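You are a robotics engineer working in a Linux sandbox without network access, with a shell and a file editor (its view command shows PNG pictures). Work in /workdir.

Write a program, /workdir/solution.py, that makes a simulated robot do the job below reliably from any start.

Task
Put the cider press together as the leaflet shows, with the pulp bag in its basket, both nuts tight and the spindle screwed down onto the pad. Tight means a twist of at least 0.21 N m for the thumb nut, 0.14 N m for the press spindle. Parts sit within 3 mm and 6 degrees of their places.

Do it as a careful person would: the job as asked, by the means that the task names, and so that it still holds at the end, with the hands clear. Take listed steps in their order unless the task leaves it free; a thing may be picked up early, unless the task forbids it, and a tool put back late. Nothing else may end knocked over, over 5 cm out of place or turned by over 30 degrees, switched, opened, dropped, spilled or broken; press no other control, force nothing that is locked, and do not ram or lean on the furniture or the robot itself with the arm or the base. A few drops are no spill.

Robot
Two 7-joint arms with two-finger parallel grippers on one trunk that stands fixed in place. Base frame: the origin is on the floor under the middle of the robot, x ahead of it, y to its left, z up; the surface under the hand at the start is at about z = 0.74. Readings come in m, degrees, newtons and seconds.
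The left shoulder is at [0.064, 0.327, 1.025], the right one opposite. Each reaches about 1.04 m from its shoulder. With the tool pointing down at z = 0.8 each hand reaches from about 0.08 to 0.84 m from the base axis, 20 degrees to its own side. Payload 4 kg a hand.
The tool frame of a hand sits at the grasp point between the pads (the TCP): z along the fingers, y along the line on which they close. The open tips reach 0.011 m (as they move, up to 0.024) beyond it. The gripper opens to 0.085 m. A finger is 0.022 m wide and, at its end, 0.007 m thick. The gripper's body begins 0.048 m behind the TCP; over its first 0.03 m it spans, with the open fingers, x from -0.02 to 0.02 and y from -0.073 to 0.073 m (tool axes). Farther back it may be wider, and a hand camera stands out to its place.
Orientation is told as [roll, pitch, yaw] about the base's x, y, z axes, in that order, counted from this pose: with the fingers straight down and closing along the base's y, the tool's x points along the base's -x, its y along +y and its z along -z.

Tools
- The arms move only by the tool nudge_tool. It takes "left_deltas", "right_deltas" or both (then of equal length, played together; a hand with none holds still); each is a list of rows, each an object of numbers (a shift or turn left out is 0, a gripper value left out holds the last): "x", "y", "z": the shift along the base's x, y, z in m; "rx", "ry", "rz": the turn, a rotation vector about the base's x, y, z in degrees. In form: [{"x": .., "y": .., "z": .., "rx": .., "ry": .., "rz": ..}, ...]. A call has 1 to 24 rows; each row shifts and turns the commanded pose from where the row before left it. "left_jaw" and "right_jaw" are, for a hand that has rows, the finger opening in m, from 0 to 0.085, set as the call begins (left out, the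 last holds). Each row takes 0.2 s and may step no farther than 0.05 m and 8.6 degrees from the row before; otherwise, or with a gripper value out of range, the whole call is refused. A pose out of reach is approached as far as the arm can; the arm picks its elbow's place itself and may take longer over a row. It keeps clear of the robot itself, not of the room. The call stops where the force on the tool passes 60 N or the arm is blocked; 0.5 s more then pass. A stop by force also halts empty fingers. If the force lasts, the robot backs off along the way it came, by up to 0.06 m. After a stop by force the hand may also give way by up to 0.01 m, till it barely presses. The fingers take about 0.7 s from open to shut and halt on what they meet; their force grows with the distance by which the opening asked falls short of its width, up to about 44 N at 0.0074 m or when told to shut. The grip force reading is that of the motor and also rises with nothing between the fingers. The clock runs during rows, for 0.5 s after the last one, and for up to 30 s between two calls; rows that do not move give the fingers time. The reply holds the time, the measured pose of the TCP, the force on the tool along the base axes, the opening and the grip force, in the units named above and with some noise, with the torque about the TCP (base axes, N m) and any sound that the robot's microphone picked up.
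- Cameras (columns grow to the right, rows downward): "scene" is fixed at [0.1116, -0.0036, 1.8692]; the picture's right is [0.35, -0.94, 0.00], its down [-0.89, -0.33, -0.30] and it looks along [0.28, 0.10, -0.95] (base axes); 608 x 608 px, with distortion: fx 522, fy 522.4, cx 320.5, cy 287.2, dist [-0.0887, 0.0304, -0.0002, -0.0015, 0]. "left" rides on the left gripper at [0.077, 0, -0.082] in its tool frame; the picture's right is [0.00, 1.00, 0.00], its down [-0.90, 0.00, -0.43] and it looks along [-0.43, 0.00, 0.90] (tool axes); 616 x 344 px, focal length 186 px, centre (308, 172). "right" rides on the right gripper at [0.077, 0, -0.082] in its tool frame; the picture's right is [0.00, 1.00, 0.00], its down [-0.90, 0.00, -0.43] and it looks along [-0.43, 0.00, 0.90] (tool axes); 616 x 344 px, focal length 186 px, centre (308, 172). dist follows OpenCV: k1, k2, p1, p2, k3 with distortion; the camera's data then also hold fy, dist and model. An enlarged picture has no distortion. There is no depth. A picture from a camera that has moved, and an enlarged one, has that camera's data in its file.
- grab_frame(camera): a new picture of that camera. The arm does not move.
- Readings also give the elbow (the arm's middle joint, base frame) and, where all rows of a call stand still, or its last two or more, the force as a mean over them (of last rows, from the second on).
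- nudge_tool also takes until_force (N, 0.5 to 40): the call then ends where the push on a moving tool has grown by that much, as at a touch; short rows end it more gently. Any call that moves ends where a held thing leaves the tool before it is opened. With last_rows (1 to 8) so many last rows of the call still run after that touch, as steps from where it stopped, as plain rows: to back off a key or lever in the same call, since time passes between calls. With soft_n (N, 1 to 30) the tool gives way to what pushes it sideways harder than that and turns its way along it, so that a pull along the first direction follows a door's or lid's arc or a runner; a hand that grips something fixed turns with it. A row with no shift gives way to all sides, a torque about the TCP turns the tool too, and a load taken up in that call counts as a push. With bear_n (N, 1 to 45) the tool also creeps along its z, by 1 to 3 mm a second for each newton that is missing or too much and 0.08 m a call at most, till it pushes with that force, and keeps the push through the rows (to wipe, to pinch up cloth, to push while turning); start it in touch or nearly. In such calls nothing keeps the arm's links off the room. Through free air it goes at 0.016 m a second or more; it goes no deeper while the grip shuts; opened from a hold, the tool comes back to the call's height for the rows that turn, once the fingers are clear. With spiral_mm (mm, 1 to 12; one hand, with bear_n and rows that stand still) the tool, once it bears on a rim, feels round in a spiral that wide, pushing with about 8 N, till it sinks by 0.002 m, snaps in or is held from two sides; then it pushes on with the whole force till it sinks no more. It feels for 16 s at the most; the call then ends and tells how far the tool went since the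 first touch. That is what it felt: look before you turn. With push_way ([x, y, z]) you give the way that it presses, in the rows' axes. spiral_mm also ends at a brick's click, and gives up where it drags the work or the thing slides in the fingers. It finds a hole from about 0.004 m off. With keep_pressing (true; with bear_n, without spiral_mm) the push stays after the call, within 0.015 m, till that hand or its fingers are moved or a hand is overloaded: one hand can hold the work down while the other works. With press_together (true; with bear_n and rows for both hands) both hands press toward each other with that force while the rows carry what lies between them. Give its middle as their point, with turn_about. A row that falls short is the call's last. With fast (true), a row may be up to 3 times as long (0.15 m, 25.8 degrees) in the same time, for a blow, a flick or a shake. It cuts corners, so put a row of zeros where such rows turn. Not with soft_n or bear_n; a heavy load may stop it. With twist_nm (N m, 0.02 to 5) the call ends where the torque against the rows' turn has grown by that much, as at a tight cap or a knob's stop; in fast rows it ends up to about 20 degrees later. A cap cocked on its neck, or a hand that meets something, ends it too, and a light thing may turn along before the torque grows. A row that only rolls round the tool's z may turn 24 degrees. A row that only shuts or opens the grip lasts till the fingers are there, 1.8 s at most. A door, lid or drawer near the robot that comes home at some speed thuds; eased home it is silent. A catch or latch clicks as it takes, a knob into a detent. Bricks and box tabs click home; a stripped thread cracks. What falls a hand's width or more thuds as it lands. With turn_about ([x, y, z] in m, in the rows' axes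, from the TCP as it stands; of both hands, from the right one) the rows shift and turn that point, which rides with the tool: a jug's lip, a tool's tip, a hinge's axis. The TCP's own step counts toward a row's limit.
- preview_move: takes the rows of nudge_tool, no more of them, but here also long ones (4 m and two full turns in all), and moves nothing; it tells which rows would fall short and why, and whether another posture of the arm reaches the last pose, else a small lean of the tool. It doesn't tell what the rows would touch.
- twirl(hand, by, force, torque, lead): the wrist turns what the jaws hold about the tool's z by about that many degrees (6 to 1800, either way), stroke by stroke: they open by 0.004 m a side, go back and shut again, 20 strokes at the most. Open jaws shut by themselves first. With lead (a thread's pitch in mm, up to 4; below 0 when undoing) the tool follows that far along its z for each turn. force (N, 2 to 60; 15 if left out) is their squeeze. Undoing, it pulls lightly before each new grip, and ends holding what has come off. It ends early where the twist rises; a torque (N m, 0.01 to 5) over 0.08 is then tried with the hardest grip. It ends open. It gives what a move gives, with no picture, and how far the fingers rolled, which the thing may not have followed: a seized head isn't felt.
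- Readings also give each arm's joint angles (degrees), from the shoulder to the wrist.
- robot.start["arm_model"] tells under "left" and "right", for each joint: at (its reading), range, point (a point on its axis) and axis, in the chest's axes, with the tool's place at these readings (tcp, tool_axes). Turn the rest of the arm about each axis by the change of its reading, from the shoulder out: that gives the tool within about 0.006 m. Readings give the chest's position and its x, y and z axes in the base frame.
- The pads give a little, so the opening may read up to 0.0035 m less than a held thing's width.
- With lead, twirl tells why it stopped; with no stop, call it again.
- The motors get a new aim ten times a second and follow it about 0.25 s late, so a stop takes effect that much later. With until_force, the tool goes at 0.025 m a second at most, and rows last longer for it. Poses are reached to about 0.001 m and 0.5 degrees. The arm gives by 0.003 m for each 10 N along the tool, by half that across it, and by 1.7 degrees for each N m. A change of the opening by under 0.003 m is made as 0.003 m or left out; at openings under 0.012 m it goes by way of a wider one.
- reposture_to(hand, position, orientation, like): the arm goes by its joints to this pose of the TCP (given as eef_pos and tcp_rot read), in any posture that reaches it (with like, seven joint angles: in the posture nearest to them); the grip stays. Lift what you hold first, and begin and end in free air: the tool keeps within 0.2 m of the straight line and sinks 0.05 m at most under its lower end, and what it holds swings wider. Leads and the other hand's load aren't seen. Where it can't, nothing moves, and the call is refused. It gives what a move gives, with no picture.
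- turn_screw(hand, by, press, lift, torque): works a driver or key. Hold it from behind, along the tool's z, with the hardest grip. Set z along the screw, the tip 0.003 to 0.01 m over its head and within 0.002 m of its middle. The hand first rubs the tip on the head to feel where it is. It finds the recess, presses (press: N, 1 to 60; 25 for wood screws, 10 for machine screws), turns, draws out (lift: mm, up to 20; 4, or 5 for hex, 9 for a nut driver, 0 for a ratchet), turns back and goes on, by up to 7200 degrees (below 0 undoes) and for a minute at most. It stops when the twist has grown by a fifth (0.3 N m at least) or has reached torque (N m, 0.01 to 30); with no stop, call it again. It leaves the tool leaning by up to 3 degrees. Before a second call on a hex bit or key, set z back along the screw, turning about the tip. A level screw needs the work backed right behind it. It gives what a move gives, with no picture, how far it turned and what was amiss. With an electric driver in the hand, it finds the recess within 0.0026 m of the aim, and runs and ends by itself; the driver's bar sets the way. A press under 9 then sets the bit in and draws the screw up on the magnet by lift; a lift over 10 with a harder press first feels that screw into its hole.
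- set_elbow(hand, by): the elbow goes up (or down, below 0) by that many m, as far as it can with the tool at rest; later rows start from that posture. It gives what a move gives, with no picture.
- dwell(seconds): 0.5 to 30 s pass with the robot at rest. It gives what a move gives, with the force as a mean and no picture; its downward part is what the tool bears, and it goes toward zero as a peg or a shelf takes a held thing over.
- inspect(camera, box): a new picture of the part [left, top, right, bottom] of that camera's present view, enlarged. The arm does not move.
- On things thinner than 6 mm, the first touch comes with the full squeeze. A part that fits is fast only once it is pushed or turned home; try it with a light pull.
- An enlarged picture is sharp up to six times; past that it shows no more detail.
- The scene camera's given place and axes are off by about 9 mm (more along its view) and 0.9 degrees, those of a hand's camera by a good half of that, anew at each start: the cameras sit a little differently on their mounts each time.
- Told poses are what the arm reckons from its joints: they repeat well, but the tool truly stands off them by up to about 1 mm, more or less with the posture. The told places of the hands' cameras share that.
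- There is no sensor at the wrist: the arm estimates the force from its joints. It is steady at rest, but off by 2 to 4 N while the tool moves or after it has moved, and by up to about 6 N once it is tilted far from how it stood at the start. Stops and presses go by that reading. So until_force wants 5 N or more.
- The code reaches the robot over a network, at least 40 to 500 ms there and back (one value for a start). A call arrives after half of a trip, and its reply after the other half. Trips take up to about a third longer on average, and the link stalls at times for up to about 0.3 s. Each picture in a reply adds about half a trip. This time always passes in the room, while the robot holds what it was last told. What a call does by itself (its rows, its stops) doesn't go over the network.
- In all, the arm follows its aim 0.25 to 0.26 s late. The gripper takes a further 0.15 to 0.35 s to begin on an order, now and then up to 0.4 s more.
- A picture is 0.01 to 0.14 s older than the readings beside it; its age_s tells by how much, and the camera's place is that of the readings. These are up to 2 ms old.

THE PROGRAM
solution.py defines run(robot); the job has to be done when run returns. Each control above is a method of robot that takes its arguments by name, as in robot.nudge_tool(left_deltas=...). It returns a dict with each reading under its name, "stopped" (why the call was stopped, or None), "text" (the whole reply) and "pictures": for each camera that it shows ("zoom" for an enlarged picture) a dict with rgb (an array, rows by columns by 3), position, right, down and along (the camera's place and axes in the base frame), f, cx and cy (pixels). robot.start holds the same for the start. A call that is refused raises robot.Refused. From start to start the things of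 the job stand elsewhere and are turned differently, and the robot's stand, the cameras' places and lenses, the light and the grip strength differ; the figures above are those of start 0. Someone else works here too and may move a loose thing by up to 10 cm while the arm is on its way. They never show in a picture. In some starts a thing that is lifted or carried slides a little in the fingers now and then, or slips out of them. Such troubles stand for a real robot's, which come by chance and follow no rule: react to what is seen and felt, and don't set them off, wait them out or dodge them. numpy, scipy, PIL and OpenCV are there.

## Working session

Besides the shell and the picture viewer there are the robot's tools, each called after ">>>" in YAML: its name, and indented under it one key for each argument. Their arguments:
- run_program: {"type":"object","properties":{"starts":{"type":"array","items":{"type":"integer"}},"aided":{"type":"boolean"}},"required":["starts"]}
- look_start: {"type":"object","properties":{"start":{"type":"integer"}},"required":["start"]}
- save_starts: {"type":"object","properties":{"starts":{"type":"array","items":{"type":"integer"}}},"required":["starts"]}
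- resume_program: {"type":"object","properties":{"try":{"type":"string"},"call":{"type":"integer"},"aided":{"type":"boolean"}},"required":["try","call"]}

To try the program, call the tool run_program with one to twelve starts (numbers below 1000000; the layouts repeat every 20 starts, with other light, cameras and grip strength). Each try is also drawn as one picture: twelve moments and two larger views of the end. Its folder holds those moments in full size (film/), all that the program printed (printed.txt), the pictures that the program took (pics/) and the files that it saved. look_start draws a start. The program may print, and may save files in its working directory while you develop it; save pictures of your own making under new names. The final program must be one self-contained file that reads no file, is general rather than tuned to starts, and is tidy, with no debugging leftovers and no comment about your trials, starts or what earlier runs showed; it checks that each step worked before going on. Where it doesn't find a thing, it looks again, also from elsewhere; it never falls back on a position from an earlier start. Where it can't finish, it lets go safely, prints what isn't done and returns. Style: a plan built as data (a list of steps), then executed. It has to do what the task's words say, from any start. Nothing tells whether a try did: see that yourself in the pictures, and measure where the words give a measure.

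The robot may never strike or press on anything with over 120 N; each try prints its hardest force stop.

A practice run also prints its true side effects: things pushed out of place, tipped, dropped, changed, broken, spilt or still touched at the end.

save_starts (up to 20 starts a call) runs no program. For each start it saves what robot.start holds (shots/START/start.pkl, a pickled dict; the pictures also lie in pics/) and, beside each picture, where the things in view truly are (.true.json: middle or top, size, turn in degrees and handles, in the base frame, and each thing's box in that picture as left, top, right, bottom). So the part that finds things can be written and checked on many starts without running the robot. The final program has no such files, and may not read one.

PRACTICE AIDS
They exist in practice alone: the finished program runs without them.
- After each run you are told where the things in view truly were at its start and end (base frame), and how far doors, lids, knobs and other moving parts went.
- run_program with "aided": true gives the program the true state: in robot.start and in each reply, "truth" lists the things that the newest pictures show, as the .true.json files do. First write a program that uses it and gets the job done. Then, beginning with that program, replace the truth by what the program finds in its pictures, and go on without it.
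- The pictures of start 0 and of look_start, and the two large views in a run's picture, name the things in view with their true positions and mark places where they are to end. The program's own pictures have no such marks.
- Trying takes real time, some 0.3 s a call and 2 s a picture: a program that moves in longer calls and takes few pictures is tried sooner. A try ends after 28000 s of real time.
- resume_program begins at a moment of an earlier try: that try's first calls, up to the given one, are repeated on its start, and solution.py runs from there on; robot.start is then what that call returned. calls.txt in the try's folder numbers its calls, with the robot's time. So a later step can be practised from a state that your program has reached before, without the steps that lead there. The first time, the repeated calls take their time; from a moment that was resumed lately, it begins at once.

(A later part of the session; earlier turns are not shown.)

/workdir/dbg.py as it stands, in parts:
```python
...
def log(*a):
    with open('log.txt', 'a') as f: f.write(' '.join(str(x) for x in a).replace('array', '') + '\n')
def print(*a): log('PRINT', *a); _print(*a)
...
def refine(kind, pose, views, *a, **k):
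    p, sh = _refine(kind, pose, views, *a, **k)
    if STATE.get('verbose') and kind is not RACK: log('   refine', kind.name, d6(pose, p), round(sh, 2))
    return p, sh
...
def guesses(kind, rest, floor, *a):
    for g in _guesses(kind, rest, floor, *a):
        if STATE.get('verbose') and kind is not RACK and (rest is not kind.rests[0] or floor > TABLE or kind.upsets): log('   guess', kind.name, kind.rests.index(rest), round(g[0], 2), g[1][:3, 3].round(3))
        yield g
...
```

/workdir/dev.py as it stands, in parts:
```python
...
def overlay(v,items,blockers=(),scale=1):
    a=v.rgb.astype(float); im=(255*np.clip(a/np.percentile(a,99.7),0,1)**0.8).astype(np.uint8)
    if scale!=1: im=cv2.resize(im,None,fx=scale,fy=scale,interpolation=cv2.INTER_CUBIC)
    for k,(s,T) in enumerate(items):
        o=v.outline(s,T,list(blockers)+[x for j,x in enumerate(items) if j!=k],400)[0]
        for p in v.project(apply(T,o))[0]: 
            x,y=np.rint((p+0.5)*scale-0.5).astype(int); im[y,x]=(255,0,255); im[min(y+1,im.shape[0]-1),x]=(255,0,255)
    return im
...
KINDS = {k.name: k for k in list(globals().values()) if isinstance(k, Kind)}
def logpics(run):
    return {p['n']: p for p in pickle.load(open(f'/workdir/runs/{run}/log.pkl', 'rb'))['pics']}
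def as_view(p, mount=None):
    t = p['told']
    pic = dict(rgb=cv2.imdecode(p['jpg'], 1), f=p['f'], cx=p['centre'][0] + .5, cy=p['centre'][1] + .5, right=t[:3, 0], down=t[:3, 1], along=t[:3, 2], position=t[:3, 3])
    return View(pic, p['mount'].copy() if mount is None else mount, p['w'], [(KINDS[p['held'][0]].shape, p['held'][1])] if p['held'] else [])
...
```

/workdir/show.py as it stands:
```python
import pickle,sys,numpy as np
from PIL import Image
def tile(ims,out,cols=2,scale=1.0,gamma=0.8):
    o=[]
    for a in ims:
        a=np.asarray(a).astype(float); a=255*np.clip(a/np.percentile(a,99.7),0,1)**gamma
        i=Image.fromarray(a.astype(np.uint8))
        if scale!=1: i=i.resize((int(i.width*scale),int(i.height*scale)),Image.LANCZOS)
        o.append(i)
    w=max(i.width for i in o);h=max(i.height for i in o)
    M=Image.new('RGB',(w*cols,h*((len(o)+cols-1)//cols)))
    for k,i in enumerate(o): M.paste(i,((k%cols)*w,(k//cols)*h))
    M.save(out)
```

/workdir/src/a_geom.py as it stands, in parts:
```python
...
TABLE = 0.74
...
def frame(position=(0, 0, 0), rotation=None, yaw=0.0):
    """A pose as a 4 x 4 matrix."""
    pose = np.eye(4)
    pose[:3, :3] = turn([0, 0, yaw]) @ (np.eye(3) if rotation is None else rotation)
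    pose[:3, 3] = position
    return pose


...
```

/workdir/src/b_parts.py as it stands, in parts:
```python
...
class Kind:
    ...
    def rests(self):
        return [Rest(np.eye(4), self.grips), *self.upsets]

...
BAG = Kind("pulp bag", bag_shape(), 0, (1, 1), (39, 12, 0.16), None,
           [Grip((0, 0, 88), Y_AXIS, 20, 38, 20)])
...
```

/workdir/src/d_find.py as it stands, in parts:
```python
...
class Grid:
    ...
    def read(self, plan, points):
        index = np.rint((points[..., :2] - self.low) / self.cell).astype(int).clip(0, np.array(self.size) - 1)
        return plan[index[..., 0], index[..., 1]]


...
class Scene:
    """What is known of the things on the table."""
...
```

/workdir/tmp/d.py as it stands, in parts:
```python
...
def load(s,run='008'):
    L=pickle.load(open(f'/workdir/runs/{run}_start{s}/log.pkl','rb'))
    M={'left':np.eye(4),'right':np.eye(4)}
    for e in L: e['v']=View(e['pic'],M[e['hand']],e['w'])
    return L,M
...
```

>>> run_program:
  starts: [41,42,43,44,45,46,51,52]
  aided: true

```text
start 41: the program ran to its end; ended at 190 s after 100 calls; force stops 0; side effects: none; picture: runs/028_start41/film.png
truly, at the start (base frame, m): press base middle [0.401, 0.096, 0.831], turned -90.0 degrees; pocket ring middle [0.238, 0.376, 0.752], turned 77.0 degrees; stave middle [0.42, 0.524, 0.792], turned -96.0 degrees; stave middle [0.413, 0.459, 0.792], turned -96.0 degrees; stave middle [0.406, 0.393, 0.792], turned -96.0 degrees; stave middle [0.398, 0.328, 0.792], turned -96.0 degrees; stave middle [0.465, 0.519, 0.792], turned -96.0 degrees; stave middle [0.458, 0.454, 0.792], turned -96.0 degrees; stave middle [0.45, 0.388, 0.792], turned -96.0 degrees; stave middle [0.443, 0.323, 0.792], turned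 -96.0 degrees; top hoop middle [0.326, -0.152, 0.75], turned -107.0 degrees; pulp bag middle [0.277, 0.621, 0.784], turned 48.0 degrees; pressing plate middle [0.299, -0.322, 0.755], turned -28.0 degrees; pressure pad middle [0.582, 0.214, 0.748], turned 46.0 degrees; cross beam middle [0.509, -0.253, 0.748], turned -97.0 degrees; thumb nut middle [0.542, 0.093, 0.747], turned 148.0 degrees
truly, at the end (base frame, m): press base middle [0.401, 0.096, 0.831], turned -90.0 degrees; pocket ring middle [0.238, 0.376, 0.752], turned 77.0 degrees; stave middle [0.42, 0.524, 0.792], turned -96.0 degrees; stave middle [0.413, 0.459, 0.792], turned -96.0 degrees; stave middle [0.406, 0.393, 0.792], turned -96.0 degrees; stave middle [0.398, 0.328, 0.792], turned -96.0 degrees; stave middle [0.465, 0.519, 0.792], turned -96.0 degrees; stave middle [0.458, 0.454, 0.792], turned -96.0 degrees; stave middle [0.45, 0.388, 0.792], turned -96.0 degrees; stave middle [0.443, 0.323, 0.792], turned -96.0 degrees; top hoop middle [0.326, -0.152, 0.75], turned -107.0 degrees; pulp bag middle [0.277, 0.621, 0.784], turned 48.0 degrees; pressing plate middle [0.299, -0.322, 0.755], turned -28.0 degrees; pressure pad middle [0.582, 0.214, 0.748], turned 46.0 degrees; cross beam middle [0.509, -0.253, 0.748], turned -97.0 degrees; thumb nut middle [0.542, 0.093, 0.747], turned 148.0 degrees
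find the parts: no pulp bag is to be seen
find the parts: the press base is not to be seen
find the parts: the press base is not to be seen
find the parts: the press base is not to be seen
find the parts: the press base is not to be seen
Stopped: the press base is not to be seen. Not done: find the parts; set the pocket ring round the boss; stand stave 1 in its pocket; stand stave 2 in its pocket; stand stave 3 in its pocket; stand stave 4 in its pocket; stand stave 5 in its pocket; stand stave 6 in its pocket; stand stave 7 in its pocket; stand stave 8 in its pocket; set the top hoop on the staves; put the pulp bag in the basket; lay the pressing plate on the bag; set the pressure pad on the plate; lay the cross beam over the studs; start the first thumb nut on its thread; tighten the first thumb nut; start the second thumb nut on its thread; tighten the second thumb nut; start the spindle on its thread; tighten the spindle; take the hands away

start 42: the program ran to its end; ended at 320 s after 144 calls; force stops 0; side effects: none; picture: runs/028_start42/film.png
truly, at the start (base frame, m): press base middle [0.468, -0.018, 0.831], turned -10.0 degrees; pocket ring middle [0.371, 0.243, 0.752], turned -95.0 degrees; stave middle [0.579, 0.439, 0.792], turned -110.0 degrees; stave middle [0.556, 0.377, 0.792], turned -110.0 degrees; stave middle [0.534, 0.315, 0.792], turned -110.0 degrees; stave middle [0.512, 0.253, 0.792], turned -110.0 degrees; stave middle [0.621, 0.424, 0.792], turned -110.0 degrees; stave middle [0.599, 0.362, 0.792], turned -110.0 degrees; stave middle [0.577, 0.3, 0.792], turned -110.0 degrees; stave middle [0.554, 0.238, 0.792], turned -110.0 degrees; top hoop middle [0.412, -0.245, 0.75], turned -93.0 degrees; pulp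 bag middle [0.396, 0.433, 0.784], turned -26.0 degrees; pressing plate middle [0.363, -0.474, 0.755], turned -65.0 degrees; pressure pad middle [0.678, -0.006, 0.748], turned -82.0 degrees; cross beam middle [0.554, -0.414, 0.748], turned 101.0 degrees; thumb nut middle [0.773, -0.32, 0.747], turned 170.0 degrees
truly, at the end (base frame, m): press base middle [0.468, -0.018, 0.831], turned -10.0 degrees; pocket ring middle [0.47, -0.007, 0.788], turned 170.0 degrees; stave middle [0.516, -0.036, 0.826], turned 58.0 degrees; stave middle [0.58, 0.406, 0.784], turned 174.0 degrees; stave middle [0.534, 0.315, 0.792], turned -110.0 degrees; stave middle [0.512, 0.253, 0.792], turned -110.0 degrees; stave middle [0.621, 0.424, 0.792], turned -110.0 degrees; stave middle [0.599, 0.362, 0.792], turned -110.0 degrees; stave middle [0.577, 0.3, 0.792], turned -110.0 degrees; stave middle [0.554, 0.238, 0.792], turned -110.0 degrees; top hoop middle [0.412, -0.245, 0.75], turned -93.0 degrees; pulp bag middle [0.396, 0.433, 0.784], turned -26.0 degrees; pressing plate middle [0.363, -0.474, 0.755], turned -65.0 degrees; pressure pad middle [0.678, -0.006, 0.748], turned -82.0 degrees; cross beam middle [0.554, -0.414, 0.748], turned 101.0 degrees; thumb nut middle [0.773, -0.32, 0.747], turned 170.0 degrees
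set the pocket ring round the boss: the pocket ring slipped out of the fingers
stand stave 2 in its pocket: the stave slipped out of the fingers
stand stave 2 in its pocket: there is no way to take the stave
stand stave 2 in its pocket: there is no way to take the stave
stand stave 2 in its pocket: there is no way to take the stave
stand stave 2 in its pocket: there is no way to take the stave
stand stave 2 in its pocket: there is no way to take the stave
Stopped: there is no way to take the stave. Not done: stand stave 2 in its pocket; stand stave 3 in its pocket; stand stave 4 in its pocket; stand stave 5 in its pocket; stand stave 6 in its pocket; stand stave 7 in its pocket; stand stave 8 in its pocket; set the top hoop on the staves; put the pulp bag in the basket; lay the pressing plate on the bag; set the pressure pad on the plate; lay the cross beam over the studs; start the first thumb nut on its thread; tighten the first thumb nut; start the second thumb nut on its thread; tighten the second thumb nut; start the spindle on its thread; tighten the spindle; take the hands away

start 43: the program ran to its end; ended at 232 s after 143 calls; force stops 0; side effects: none; picture: runs/028_start43/film.png
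truly, at the start (base frame, m): press base middle [0.389, 0.109, 0.831], turned -171.0 degrees; pocket ring middle [0.295, 0.325, 0.752], turned -100.0 degrees; stave middle [0.474, 0.563, 0.792], turned -98.0 degrees; stave middle [0.465, 0.498, 0.792], turned -98.0 degrees; stave middle [0.456, 0.432, 0.792], turned -98.0 degrees; stave middle [0.447, 0.367, 0.792], turned -98.0 degrees; stave middle [0.519, 0.557, 0.792], turned -98.0 degrees; stave middle [0.509, 0.492, 0.792], turned -98.0 degrees; stave middle [0.5, 0.426, 0.792], turned -98.0 degrees; stave middle [0.491, 0.361, 0.792], turned -98.0 degrees; top hoop middle [0.338, -0.134, 0.75], turned -169.0 degrees; pulp bag middle [0.334, 0.503, 0.784], turned 76.0 degrees; pressing plate middle [0.405, -0.36, 0.755], turned 90.0 degrees; pressure pad middle [0.491, -0.1, 0.748], turned -90.0 degrees; cross beam middle [0.571, -0.188, 0.748], turned 82.0 degrees; thumb nut middle [0.624, 0.016, 0.747], turned 57.0 degrees
truly, at the end (base frame, m): press base middle [0.389, 0.109, 0.831], turned -171.0 degrees; pocket ring middle [0.391, 0.098, 0.788], turned -171.0 degrees; stave middle [0.443, 0.085, 0.826], turned -104.0 degrees; stave middle [0.466, 0.509, 0.784], turned -177.0 degrees; stave middle [0.456, 0.432, 0.792], turned -98.0 degrees; stave middle [0.447, 0.367, 0.792], turned -98.0 degrees; stave middle [0.519, 0.557, 0.792], turned -98.0 degrees; stave middle [0.509, 0.492, 0.792], turned -98.0 degrees; stave middle [0.5, 0.426, 0.792], turned -98.0 degrees; stave middle [0.491, 0.361, 0.792], turned -98.0 degrees; top hoop middle [0.338, -0.134, 0.75], turned -169.0 degrees; pulp bag middle [0.334, 0.503, 0.784], turned 76.0 degrees; pressing plate middle [0.405, -0.36, 0.755], turned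 90.0 degrees; pressure pad middle [0.491, -0.1, 0.748], turned -90.0 degrees; cross beam middle [0.571, -0.188, 0.748], turned 82.0 degrees; thumb nut middle [0.624, 0.016, 0.747], turned 57.0 degrees
set the pocket ring round the boss: the pocket ring slipped out of the fingers
stand stave 2 in its pocket: the stave slipped out of the fingers
stand stave 2 in its pocket: there is no way to take the stave
stand stave 2 in its pocket: there is no way to take the stave
stand stave 2 in its pocket: there is no way to take the stave
stand stave 2 in its pocket: there is no way to take the stave
stand stave 2 in its pocket: there is no way to take the stave
Stopped: there is no way to take the stave. Not done: stand stave 2 in its pocket; stand stave 3 in its pocket; stand stave 4 in its pocket; stand stave 5 in its pocket; stand stave 6 in its pocket; stand stave 7 in its pocket; stand stave 8 in its pocket; set the top hoop on the staves; put the pulp bag in the basket; lay the pressing plate on the bag; set the pressure pad on the plate; lay the cross beam over the studs; start the first thumb nut on its thread; tighten the first thumb nut; start the second thumb nut on its thread; tighten the second thumb nut; start the spindle on its thread; tighten the spindle; take the hands away

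start 44: the program ran to its end; ended at 436 s after 266 calls; force stops 0; side effects: none; picture: runs/028_start44/film.png
truly, at the start (base frame, m): press base middle [0.397, -0.035, 0.831], turned 179.0 degrees; pocket ring middle [0.341, 0.22, 0.752], turned -82.0 degrees; stave middle [0.475, 0.375, 0.792], turned -91.0 degrees; stave middle [0.475, 0.309, 0.792], turned -91.0 degrees; stave middle [0.474, 0.243, 0.792], turned -91.0 degrees; stave middle [0.473, 0.177, 0.792], turned -91.0 degrees; stave middle [0.52, 0.374, 0.792], turned -91.0 degrees; stave middle [0.52, 0.308, 0.792], turned -91.0 degrees; stave middle [0.519, 0.242, 0.792], turned -91.0 degrees; stave middle [0.518, 0.176, 0.792], turned -91.0 degrees; top hoop middle [0.388, -0.29, 0.75], turned 79.0 degrees; pulp bag middle [0.333, 0.401, 0.784], turned -51.0 degrees; pressing plate middle [0.338, -0.518, 0.755], turned -56.0 degrees; pressure pad middle [0.639, -0.162, 0.748], turned 69.0 degrees; cross beam middle [0.529, -0.312, 0.748], turned -81.0 degrees; thumb nut middle [0.619, -0.307, 0.747], turned -24.0 degrees
truly, at the end (base frame, m): press base middle [0.397, -0.035, 0.831], turned 179.0 degrees; pocket ring middle [0.397, -0.047, 0.788], turned -91.0 degrees; stave middle [0.447, -0.028, 0.826], turned -69.0 degrees; stave middle [0.419, 0.002, 0.826], turned -23.0 degrees; stave middle [0.377, 0.003, 0.826], turned -160.0 degrees; stave middle [0.347, -0.026, 0.826], turned -114.0 degrees; stave middle [0.346, -0.067, 0.826], turned -69.0 degrees; stave middle [0.375, -0.096, 0.826], turned -24.0 degrees; stave middle [0.416, -0.098, 0.826], turned -159.0 degrees; stave middle [0.431, 0.119, 0.744], turned -119.0 degrees; top hoop middle [0.388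, -0.29, 0.75], turned 79.0 degrees; pulp bag middle [0.333, 0.401, 0.784], turned -51.0 degrees; pressing plate middle [0.338, -0.518, 0.755], turned -56.0 degrees; pressure pad middle [0.639, -0.162, 0.748], turned 69.0 degrees; cross beam middle [0.529, -0.312, 0.748], turned -81.0 degrees; thumb nut middle [0.619, -0.307, 0.747], turned -24.0 degrees
stand stave 8 in its pocket: the stave slipped out of the fingers
stand stave 8 in its pocket: there is no way to take the stave
stand stave 8 in its pocket: there is no way to take the stave
stand stave 8 in its pocket: there is no way to take the stave
stand stave 8 in its pocket: there is no way to take the stave
stand stave 8 in its pocket: there is no way to take the stave
Stopped: there is no way to take the stave. Not done: stand stave 8 in its pocket; set the top hoop on the staves; put the pulp bag in the basket; lay the pressing plate on the bag; set the pressure pad on the plate; lay the cross beam over the studs; start the first thumb nut on its thread; tighten the first thumb nut; start the second thumb nut on its thread; tighten the second thumb nut; start the spindle on its thread; tighten the spindle; take the hands away

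start 45: the program ran to its end; ended at 513 s after 280 calls; force stops 0; side effects: none; picture: runs/028_start45/film.png
truly, at the start (base frame, m): press base middle [0.427, 0.003, 0.831], turned 177.0 degrees; pocket ring middle [0.299, 0.27, 0.752], turned 80.0 degrees; stave middle [0.433, 0.439, 0.792], turned -94.0 degrees; stave middle [0.429, 0.373, 0.792], turned -94.0 degrees; stave middle [0.424, 0.307, 0.792], turned -94.0 degrees; stave middle [0.42, 0.242, 0.792], turned -94.0 degrees; stave middle [0.478, 0.436, 0.792], turned -94.0 degrees; stave middle [0.474, 0.37, 0.792], turned -94.0 degrees; stave middle [0.469, 0.304, 0.792], turned -94.0 degrees; stave middle [0.465, 0.239, 0.792], turned -94.0 degrees; top hoop middle [0.327, -0.25, 0.75], turned -85.0 degrees; pulp bag middle [0.317, 0.452, 0.784], turned -118.0 degrees; pressing plate middle [0.388, -0.429, 0.755], turned -29.0 degrees; pressure pad middle [0.506, -0.228, 0.748], turned -180.0 degrees; cross beam middle [0.591, -0.306, 0.748], turned -176.0 degrees; thumb nut middle [0.632, -0.391, 0.747], turned -143.0 degrees
truly, at the end (base frame, m): press base middle [0.427, 0.003, 0.831], turned 177.0 degrees; pocket ring middle [0.427, -0.009, 0.788], turned 42.0 degrees; stave middle [0.478, 0.009, 0.826], turned -71.0 degrees; stave middle [0.451, 0.04, 0.826], turned -25.0 degrees; stave middle [0.409, 0.042, 0.826], turned 19.0 degrees; stave middle [0.452, 0.148, 0.756], turned -45.0 degrees; stave middle [0.477, 0.436, 0.792], turned -94.0 degrees; stave middle [0.473, 0.37, 0.792], turned -94.0 degrees; stave middle [0.469, 0.304, 0.792], turned -94.0 degrees; stave middle [0.465, 0.239, 0.792], turned -94.0 degrees; top hoop middle [0.327, -0.25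, 0.75], turned -85.0 degrees; pulp bag middle [0.317, 0.452, 0.784], turned -118.0 degrees; pressing plate middle [0.388, -0.429, 0.755], turned -29.0 degrees; pressure pad middle [0.506, -0.228, 0.748], turned -180.0 degrees; cross beam middle [0.591, -0.306, 0.748], turned -176.0 degrees; thumb nut middle [0.632, -0.391, 0.747], turned -143.0 degrees
stand stave 3 in its pocket: the stave slipped out of the fingers
stand stave 4 in its pocket: the stave slipped out of the fingers
stand stave 4 in its pocket: the stave is not where it should be
stand stave 4 in its pocket: the stave is not where it should be
stand stave 4 in its pocket: the stave is not where it should be
stand stave 4 in its pocket: the stave is not where it should be
stand stave 4 in its pocket: the stave is not where it should be
Stopped: the stave is not where it should be. Not done: stand stave 4 in its pocket; stand stave 5 in its pocket; stand stave 6 in its pocket; stand stave 7 in its pocket; stand stave 8 in its pocket; set the top hoop on the staves; put the pulp bag in the basket; lay the pressing plate on the bag; set the pressure pad on the plate; lay the cross beam over the studs; start the first thumb nut on its thread; tighten the first thumb nut; start the second thumb nut on its thread; tighten the second thumb nut; start the spindle on its thread; tighten the spindle; take the hands away

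start 46: the program ran to its end; ended at 1198 s after 721 calls; force stops 0; side effects: none; picture: runs/028_start46/film.png
truly, at the start (base frame, m): press base middle [0.489, -0.04, 0.831], turned -94.0 degrees; pocket ring middle [0.369, 0.233, 0.752], turned 116.0 degrees; stave middle [0.505, 0.36, 0.792], turned -86.0 degrees; stave middle [0.51, 0.294, 0.792], turned -86.0 degrees; stave middle [0.514, 0.228, 0.792], turned -86.0 degrees; stave middle [0.518, 0.162, 0.792], turned -86.0 degrees; stave middle [0.55, 0.363, 0.792], turned -86.0 degrees; stave middle [0.554, 0.297, 0.792], turned -86.0 degrees; stave middle [0.559, 0.231, 0.792], turned -86.0 degrees; stave middle [0.563, 0.165, 0.792], turned -86.0 degrees; top hoop middle [0.442, -0.285, 0.75], turned -91.0 degrees; pulp bag middle [0.304, 0.393, 0.784], turned 90.0 degrees; pressing plate middle [0.384, -0.503, 0.755], turned 169.0 degrees; pressure pad middle [0.29, -0.063, 0.748], turned -162.0 degrees; cross beam middle [0.565, -0.335, 0.748], turned -88.0 degrees; thumb nut middle [0.7, -0.368, 0.747], turned -29.0 degrees
truly, at the end (base frame, m): 
set the pocket ring round the boss: the pocket ring slipped out of the fingers
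stand stave 2 in its pocket: the stave slipped out of the fingers
stand stave 5 in its pocket: the stave slipped out of the fingers
set the top hoop on the staves: the top hoop slipped out of the fingers
put the pulp bag in the basket: the pulp bag slipped out of the fingers
set the pressure pad on the plate: the pressure pad slipped out of the fingers
set the pressure pad on the plate: the pressure pad slipped out of the fingers
lay the cross beam over the studs: the cross beam slipped out of the fingers
lay the cross beam over the studs: the cross beam slipped out of the fingers
lay the cross beam over the studs: there is no way to take the cross beam
lay the cross beam over the studs: there is no way to take the cross beam
lay the cross beam over the studs: there is no way to take the cross beam
lay the cross beam over the studs: there is no way to take the cross beam
lay the cross beam over the studs: there is no way to take the cross beam
Stopped: there is no way to take the cross beam. Not done: lay the cross beam over the studs; start the first thumb nut on its thread; tighten the first thumb nut; start the second thumb nut on its thread; tighten the second thumb nut; start the spindle on its thread; tighten the spindle; take the hands away

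start 51: the program ran to its end; ended at 1003 s after 551 calls; force stops 0; side effects: none; picture: runs/028_start51/film.png
truly, at the start (base frame, m): press base middle [0.432, -0.05, 0.831], turned 174.0 degrees; pocket ring middle [0.287, 0.214, 0.752], turned 9.0 degrees; stave middle [0.423, 0.391, 0.792], turned -76.0 degrees; stave middle [0.44, 0.327, 0.792], turned -76.0 degrees; stave middle [0.456, 0.264, 0.792], turned -76.0 degrees; stave middle [0.473, 0.2, 0.792], turned -76.0 degrees; stave middle [0.467, 0.403, 0.792], turned -76.0 degrees; stave middle [0.483, 0.339, 0.792], turned -76.0 degrees; stave middle [0.5, 0.275, 0.792], turned -76.0 degrees; stave middle [0.516, 0.211, 0.792], turned -76.0 degrees; top hoop middle [0.309, -0.341, 0.75], turned -15.0 degrees; pulp bag middle [0.311, 0.383, 0.784], turned 19.0 degrees; pressing plate middle [0.32, -0.546, 0.755], turned 52.0 degrees; pressure pad middle [0.364, -0.205, 0.748], turned -180.0 degrees; cross beam middle [0.503, -0.379, 0.748], turned -90.0 degrees; thumb nut middle [0.442, -0.44, 0.747], turned -3.0 degrees
truly, at the end (base frame, m): press base middle [0.432, -0.05, 0.831], turned 174.0 degrees; pocket ring middle [0.43, -0.062, 0.788], turned -6.0 degrees; stave middle [0.456, -0.015, 0.826], turned -28.0 degrees; stave middle [0.415, -0.011, 0.826], turned 17.0 degrees; stave middle [0.383, -0.037, 0.826], turned -118.0 degrees; stave middle [0.379, -0.078, 0.826], turned -74.0 degrees; stave middle [0.468, 0.375, 0.784], turned -75.0 degrees; stave middle [0.446, -0.114, 0.826], turned -164.0 degrees; stave middle [0.478, -0.088, 0.826], turned -118.0 degrees; stave middle [0.455, -0.18, 0.772], turned 4.0 degrees; top hoop middle [0.309, -0.341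, 0.75], turned -15.0 degrees; pulp bag middle [0.311, 0.383, 0.784], turned 19.0 degrees; pressing plate middle [0.32, -0.546, 0.755], turned 52.0 degrees; pressure pad middle [0.364, -0.205, 0.748], turned -180.0 degrees; cross beam middle [0.503, -0.379, 0.748], turned -90.0 degrees; thumb nut middle [0.442, -0.44, 0.747], turned -3.0 degrees
set the pocket ring round the boss: the pocket ring slipped out of the fingers
stand stave 3 in its pocket: the stave slipped out of the fingers
stand stave 5 in its pocket: the stave slipped out of the fingers
stand stave 5 in its pocket: the stave is not where it should be
stand stave 5 in its pocket: the stave slipped out of the fingers
stand stave 6 in its pocket: the fingers met something on their way to the stave
stand stave 6 in its pocket: the fingers met something on their way to the stave
stand stave 6 in its pocket: the stave does not go into its place
stand stave 8 in its pocket: the stave is not where it should be
stand stave 8 in its pocket: the stave is not where it should be
stand stave 8 in its pocket: the stave is not where it should be
stand stave 8 in its pocket: the stave is not where it should be
stand stave 8 in its pocket: the stave is not where it should be
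Stopped: the stave is not where it should be. Not done: stand stave 8 in its pocket; set the top hoop on the staves; put the pulp bag in the basket; lay the pressing plate on the bag; set the pressure pad on the plate; lay the cross beam over the studs; start the first thumb nut on its thread; tighten the first thumb nut; start the second thumb nut on its thread; tighten the second thumb nut; start the spindle on its thread; tighten the spindle; take the hands away

start 52: the program ran to its end; ended at 298 s after 140 calls; force stops 0; side effects: none; picture: runs/028_start52/film.png
truly, at the start (base frame, m): press base middle [0.495, 0.001, 0.831], turned -94.0 degrees; pocket ring middle [0.397, 0.248, 0.752], turned -94.0 degrees; stave middle [0.555, 0.413, 0.792], turned -95.0 degrees; stave middle [0.549, 0.348, 0.792], turned -95.0 degrees; stave middle [0.543, 0.282, 0.792], turned -95.0 degrees; stave middle [0.537, 0.216, 0.792], turned -95.0 degrees; stave middle [0.6, 0.409, 0.792], turned -95.0 degrees; stave middle [0.594, 0.344, 0.792], turned -95.0 degrees; stave middle [0.588, 0.278, 0.792], turned -95.0 degrees; stave middle [0.582, 0.212, 0.792], turned -95.0 degrees; top hoop middle [0.406, -0.246, 0.75], turned -107.0 degrees; pulp bag middle [0.42, 0.45, 0.784], turned -149.0 degrees; pressing plate middle [0.41, -0.429, 0.755], turned 42.0 degrees; pressure pad middle [0.58, -0.225, 0.748], turned 142.0 degrees; cross beam middle [0.658, -0.308, 0.748], turned -85.0 degrees; thumb nut middle [0.336, -0.069, 0.747], turned 90.0 degrees
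truly, at the end (base frame, m): press base middle [0.495, 0.001, 0.831], turned -94.0 degrees; pocket ring middle [0.506, 0.0, 0.788], turned -138.0 degrees; stave middle [0.556, 0.413, 0.792], turned -95.0 degrees; stave middle [0.549, 0.348, 0.792], turned -95.0 degrees; stave middle [0.543, 0.282, 0.792], turned -95.0 degrees; stave middle [0.537, 0.216, 0.792], turned -95.0 degrees; stave middle [0.6, 0.409, 0.792], turned -95.0 degrees; stave middle [0.594, 0.344, 0.792], turned -95.0 degrees; stave middle [0.588, 0.278, 0.792], turned -95.0 degrees; stave middle [0.582, 0.212, 0.792], turned -95.0 degrees; top hoop middle [0.406, -0.246, 0.75], turned -107.0 degrees; pulp bag middle [0.42, 0.45, 0.784], turned -149.0 degrees; pressing plate middle [0.41, -0.429, 0.755], turned 42.0 degrees; pressure pad middle [0.58, -0.225, 0.748], turned 142.0 degrees; cross beam middle [0.658, -0.308, 0.748], turned -85.0 degrees; thumb nut middle [0.336, -0.069, 0.747], turned 90.0 degrees
stand stave 1 in its pocket: the stave slipped out of the fingers
stand stave 1 in its pocket: the stave is not where it should be
stand stave 1 in its pocket: the stave is not where it should be
stand stave 1 in its pocket: the stave is not where it should be
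stand stave 1 in its pocket: the stave is not where it should be
stand stave 1 in its pocket: there is no way to take the stave
Stopped: there is no way to take the stave. Not done: stand stave 1 in its pocket; stand stave 2 in its pocket; stand stave 3 in its pocket; stand stave 4 in its pocket; stand stave 5 in its pocket; stand stave 6 in its pocket; stand stave 7 in its pocket; stand stave 8 in its pocket; set the top hoop on the staves; put the pulp bag in the basket; lay the pressing plate on the bag; set the pressure pad on the plate; lay the cross beam over the studs; start the first thumb nut on its thread; tighten the first thumb nut; start the second thumb nut on its thread; tighten the second thumb nut; start the spindle on its thread; tighten the spindle; take the hands away
```

```bash
cd /workdir && cat > tmp/v4.py <<'E'
from dev import *
import re
# v4.py run[:k] ... : first two pictures after the k-th last slip
ims=[]
for a in sys.argv[1:]:
    run,k=(a.split(':')+['1'])[:2]
    L=open(f'runs/{run}/log.txt').read().split('\n'); Q=logpics(run)
    i=[i for i,l in enumerate(L) if l.startswith('PRINT') and 'slipped' in l and 'Stopped' not in l][-int(k)]
    ns=[int(l.split()[0][1:]) for l in L[i:] if ' inspec' in l][:2]
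    print(a,ns,[l[:150] for l in L[i-6:i+40] if l.startswith(('INDUCED','SEEK'))][:2])
    ims+=[cv2.resize(overlay(as_view(Q[n]),[]),(500,280)) for n in ns[:1]]
tile(ims,'tmp/o.png',2,1,1)
E
./py tmp/v4.py 028_start42 028_start43 028_start44 028_start45 028_start46 028_start51:2 028_start51 028_start52; grep -B6 -A1 'slipped' runs/026_start28/log.txt | cut -c1-200
```

```text
028_start42 [132, 134] ['INDUCED stave 3 of 23 [0.555 0.377 0.85 ]', 'SEEK stave [0.543 0.365 0.771] 153 90 true-est [16.1 -0.4 12.5] yaw 20.8 tilt 90 c [0.58, 0.406, 0.784]']
028_start43 [131, 133] ['INDUCED stave 2 of 22 [0.465 0.496 0.826]', 'SEEK stave [0.215 0.711 0.74 ] 144 0 true-est [ 250.8 -201.5   -2. ] yaw 38.7 tilt 90 c [0.466, 0.509, 0.784]']
028_start44 [254, 256] ['INDUCED stave 2 of 11 [0.499 0.128 0.779]', 'SEEK stave [0.391 0.142 0.744] 62 90 true-est [-0.7 -1.1 -0.5] yaw -0.8 tilt 90 c [0.431, 0.119, 0.744]']
028_start45 [232, 234] ['INDUCED stave 3 of 10 [0.399 0.164 0.78 ]', 'SEEK stave [0.453 0.138 0.74 ] 44 0 true-est [ -0.9  10.  -30. ] yaw -89.5 tilt 90 c [0.452, 0.148, 0.756]']
028_start46 [708, 710] ['SEEK cross beam [ 0.561 -0.149  0.74 ] 59 0 true-est [ 25.7 -14.1   0. ] yaw 3.1 tilt 180 c [0.587, -0.163, 0.748]']
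028_start51:2 [242, 244] ['INDUCED stave 1 of 24 [0.467 0.403 0.803]', 'SEEK stave [0.47  0.366 0.767] 83 0 true-est [ -2.5  14.  -15. ] yaw 28.6 tilt 52 c [0.468, 0.38, 0.798]']
028_start51 [282, 284] ['SEEK stave [ 0.411 -0.112  0.78 ] 149 0 true-est [-33.4  34.4   0. ] yaw -42.9 tilt 0 c [0.378, -0.078, 0.826]']
028_start52 [82, 84] ['INDUCED stave 1 of 18 [0.554 0.412 0.803]', 'SEEK stave [0.558 0.412 0.767] 81 0 true-est [ -2.    0.9 -21. ] yaw 3.7 tilt 0 c [0.556, 0.413, 0.792]']
#164 nudge_ l deltas=7r[0.0,0.0,-32.0,-0.0,0.0,-0.0] until_force=8 t=273.4 p=[664.6 457.2 869.6] e=[0.1 -0.1 -0.7][0.2 0.1 0.3] F=[0 0 0] Tz=0.14 w=21.6 q=[-21 52 -22 60 19 70 86]
#165 nudge_ l deltas=10r[0.0,0.0,-36.0,-0.0,0.0,0.0] until_force=8 t=276.1 p=[664.3 457. 833.6] e=[-0.2 -0.3 -0.7][0.2 0.1 0.3] F=[-1 1 2] Tz=0.09 w=21.6 q=[-21 55 -21 63 19 66 86]
#166 nudge_ l deltas=1r[0.2,0.2,0.6,-0.2,-0.1,-0.2] t=277.0 p=[664.6 457. 834.8] e=[-0.1 -0.5 -0. ][0.4 0.1 -0. ] F=[-1 -1 0] Tz=0.07 w=21.6 q=[-21 54 -22 63 19 66 86]
#167 nudge_ l deltas=1r[0.0,0.0,0.0,0.0,0.0,0.0] jaw=0.0 t=278.7 p=[664.6 456.9 834.7] e=[-0.1 -0.6 -0.1][0.4 0.1 -0. ] F=[-1 -1 0] Tz=0.08 w=8.8 q=[-21 54 -22 63 19 66 86]
#168 nudge_ l deltas=3r[0.0,0.0,33.0,0.0,0.0,0.0] t=280.1 p=[664.4 457. 867.7] e=[-0.3 -0.5 -0.1][0.4 0.1 -0.1] F=[0 0 -3] Tz=-0.15 w=8.8 q=[-21 52 -22 61 19 70 87]
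#169 nudge_ l deltas=20r[-253.9,-387.7,104.9,0.4,0.1,-12.3] t=283.7 p=[489.3 190. 970.9] e=[78.5 120.2 -1.8][-0. -0. 4.1] F=[0 -2 -1] Tz=0.04 w=0.0 q=[-2 26 -29 91 14 67 64] STOP=stopped in row 15 (le
PRINT stand stave 5 in its pocket: the stave slipped out of the fingers
#170 nudge_ l deltas=1r[0.0,0.0,0.0,0.0,0.0,0.0] jaw=0.022 t=285.2 p=[489.2 189.8 971.4] e=[-0.1 -0.2 0.5][-0.1 0.1 0. ] F=[0 -2 -1] Tz=-0.01 w=22.1 q=[-2 26 -29 91 14 67 64]
```

View /workdir/tmp/o.png

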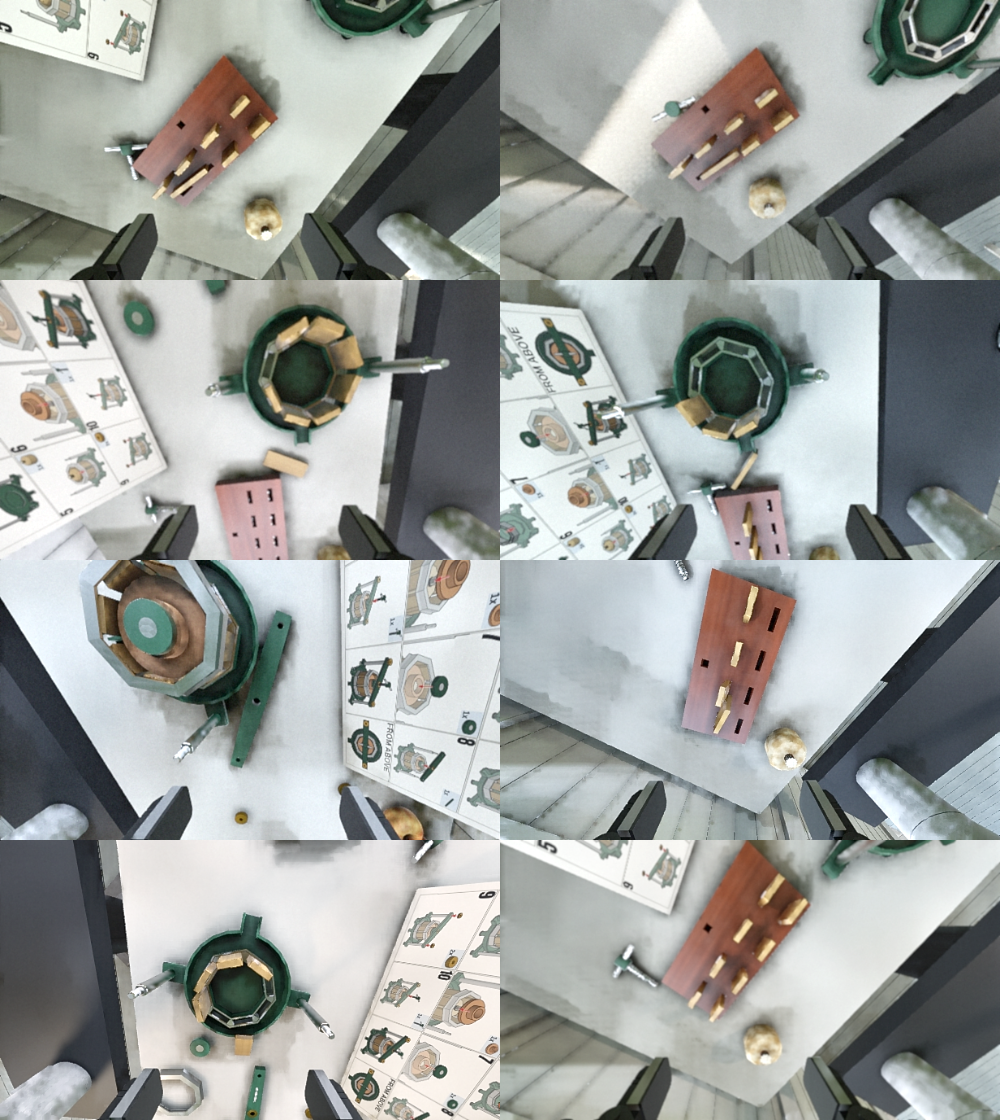

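```bash
cd /workdir && f(){ sed 's/ q=\[[^]]*\]//; s/ t=[0-9.]*//' | grep -v inspec | grep -E -v '^#[0-9]+ nudge_ . deltas=[^ ]* (jaw=[0-9.]* )?(until_force=8 )?p=[^S]*$' | cut -c1-210; }; grep -A40 'slipped' runs/026_start28/log.txt | f | head -14; echo ==46; awk '/^STEP 14/{on=1} on' runs/028_start46/log.txt | f | grep -v -E 'guess|Trace|File|^    ' | head -40; echo ==41; f < runs/028_start41/log.txt | head -12
```

```text
PRINT stand stave 5 in its pocket: the stave slipped out of the fingers
   refine stave [ 1.3 -0.3 -0.   0.   0.  10.6] 0.79
   refine stave [0.3 1.2 0.  0.  0.  0.2] 0.27
   refine stave [-8.3 -3.7  0.   0.   0.   4.3] 0.3
SEEK stave [0.523 0.24  0.74 ] 83 0 true-est [-0.1  0.4  0. ] yaw 4.4 tilt 0 c [0.523, 0.24, 0.786]
CHOOSE stave left (0, 0, 92) yaw 83 lean 0 final 0.0s
   refine stave [-0.2 -0.3 -0.   0.   0.   3.9] 0.78
   refine stave [-7.4 -0.9 -0.   0.   0.   4. ] 0.48
   refine stave [-0.3 -0.3  0.   0.   0.  11.3] 0.74
   refine stave [6.4 2.2 0.  0.  0.  3.6] 0.42
LOCATE stave [-0.2 -0.3 -0.   0.   0.   3.9] true-est [-0.4  0.7  0. ] yaw 0.6 tilt 0 c [0.523, 0.24, 0.786] 0.3s
HOLD 0.1s [-0.   0.1 -0.9 -0.  -0.   0. ] true-est [-0.7  0.9 -0.6] yaw -0.2 tilt 0 c [0.422, 0.082, 0.93] PRIOR true-est [-0.8  0.9  0.3] yaw -0.2
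   refine press base [-0.2  0.3 -0.   0.   0.   0.1] 0.69
   refine pocket ring [-0.5 -0.1  0.   0.   0.   0.2] 0.78
==46
STEP 14 lay the cross beam over the studs after call 675 cpu 81
CHOOSE cross beam right (0, 0, 16) yaw -88 lean 0 final 0.1s
   refine cross beam [-0.6 -0.3  0.   0.   0.   0.2] 0.92
   refine cross beam [-0.6 -0.3  0.   0.   0.   1.8] 0.92
   refine cross beam [ 9.9 -0.8  0.   0.   0.   1.7] 0.54
   refine cross beam [-13.6   0.1   0.    0.    0.    1.8] 0.67
LOCATE cross beam [-0.6 -0.3  0.   0.   0.   0.2] true-est [ 0.8 -1.3  0. ] yaw 0.2 tilt 0 c [0.565, -0.335, 0.748] 0.5s
INDUCED cross beam 6 of 13 [ 0.558 -0.202  0.893]
PRINT lay the cross beam over the studs: the cross beam slipped out of the fingers
   refine cross beam [ 1.  -0.9  0.   0.   0.   2.2] 0.76
   refine cross beam [ 7.3 -1.5  0.   0.   0.   2.2] 0.62
   refine cross beam [-16.2   0.6   0.    0.    0.    2.3] 0.69
SEEK cross beam [ 0.586 -0.162  0.74 ] 62 0 true-est [-28.1 -41.8 153. ] yaw 27.8 tilt 0 c [0.558, -0.204, 0.901]
CHOOSE cross beam right (0, 0, 16) yaw -118 lean 8 final 0.0s
   refine cross beam [-0.3 -0.1  0.   0.   0.   0. ] 0.77
   refine cross beam [-0.3 -0.1  0.   0.   0.   2.2] 0.77
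   refine cross beam [-12.6   0.2   0.    0.    0.    2.2] 0.64
   refine cross beam [12.5 -0.5  0.   0.   0.   2.3] 0.62
LOCATE cross beam [-0.3 -0.1  0.   0.   0.   0. ] true-est [-28.  -41.5 153. ] yaw 27.8 tilt 0 c [0.558, -0.204, 0.901] 0.8s
#703 nudge_ r deltas=9r[0.0,0.0,123.2,0.0,0.0,0.0] p=[585.6 -163.4 856.8] e=[0.1 -0. -33.6][0.2 -0.1 -0.4] F=[1 -2 3] Tz=0.02 w=17.7 STOP=stopped in row 7 (right hand): the held thing left the tool
PRINT lay the cross beam over the studs: the cross beam slipped out of the fingers
   refine cross beam [ 1.   1.3  0.   0.   0.  -1.1] 0.72
   refine cross beam [14.1  1.6  0.   0.   0.  -1.1] 0.63
   refine cross beam [-12.6   1.1   0.    0.    0.   -1.1] 0.65
SEEK cross beam [ 0.561 -0.149  0.74 ] 59 0 true-est [ 25.7 -14.1   0. ] yaw 3.1 tilt 180 c [0.587, -0.163, 0.748]
PRINT lay the cross beam over the studs: there is no way to take the cross beam
PRINT lay the cross beam over the studs: there is no way to take the cross beam
PRINT lay the cross beam over the studs: there is no way to take the cross beam
PRINT lay the cross beam over the studs: there is no way to take the cross beam
PRINT lay the cross beam over the studs: there is no way to take the cross beam
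<run_path>.Setback: there is no way to take the cross beam

PRINT Stopped: there is no way to take the cross beam. Not done: lay the cross beam over the studs; start the first thumb nut on its thread; tighten the first thumb nut; start the second thumb nut on its thread
#721 repost r p=[420. -449.9 1080.3] e=[0. 0.1 0.3][-0. -0.1 -0.2] F=[2 -2 1] Tz=-0.01 w=85.1
==41
STEP 0 find the parts after call 0 cpu 1
#2 repost l p=[419.7 449.8 1079.8] e=[-0.3 -0.2 -0.2][-0.1 -0.1 -0.1] F=[0 0 0] Tz=0.0 w=85.1
   calfit 0.75
CAL left [ 4.5  1.2 -7.4  0.2 -0.2 -0.1] [ 0.21 -0.24 -0.08] 6.7s
#23 repost l p=[420.1 450.2 1079.8] e=[0.1 0.2 -0.2][0. 0.1 0. ] F=[1 -1 0] Tz=-0.08 w=85.1
   calfit 0.76
CAL right [-4.6  3.5  3.   0.4  0.5 -0.3] [ 0.36  0.46 -0.26] 6.1s
PRINT find the parts: no pulp bag is to be seen
PRINT find the parts: the press base is not to be seen
#59 repost l p=[419.9 449.5 1079.6] e=[-0.1 -0.5 -0.4][0.1 0.1 0.1] F=[0 -2 0] Tz=0.07 w=60.5
PRINT find the parts: the press base is not to be seen
PRINT find the parts: the press base is not to be seen
```

```bash
cd /workdir && cat > tmp/c12.py <<'E'
from dev import *
D=pickle.load(open('runs/028_start41/log.pkl','rb'))
pics=D['pics']; M={}
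for p in pics[:22]: M[p['hand']]=p['mount']
P=[p for p in pics if abs((p['told'])[2,3]-1.14)<0.01]
last=P[6]; M={h:[p for p in pics if p['hand']==h and p['n']>=last['n']][0]['mount'] for h in ('left',)}; M['right']=[p for p in pics if p['hand']=='right' and p['n']<last['n']][-1]['mount']
V=[as_view(p,M[p['hand']]) for p in P[:6]]
T=[(KINDS[t[0]],t[1]) for t in last['things']]
bl=[(a.shape,b) for a,b in T]
for s,g in guesses(BAG,BAG.rests[0],TABLE,V,Scene.area,bl): print(round(s,2),g[:2,3],refine(BAG,g,V,bl)[1])
B=refine(BAG,frame([0.277,0.621,TABLE]),V,bl); print(B)
tile([overlay(v,[(BAG.shape,B[0])],bl) for v in V[:2]+[as_view(P[6],M['left'])]],'tmp/o.png',2,1,1)
E
./py tmp/c12.py
```

```text
1.05 [ 0.681 -0.43 ] 0.39099080137829234
1.0 [0.303 0.605] 0.45659306074698847
0.84 [0.282 0.617] 0.6724379536087819
(array([[1.    , 0.    , 0.    , 0.2757],
       [0.    , 1.    , 0.    , 0.6203],
       [0.    , 0.    , 1.    , 0.74  ],
       [0.    , 0.    , 0.    , 1.    ]]), 0.6740230873789665)
```

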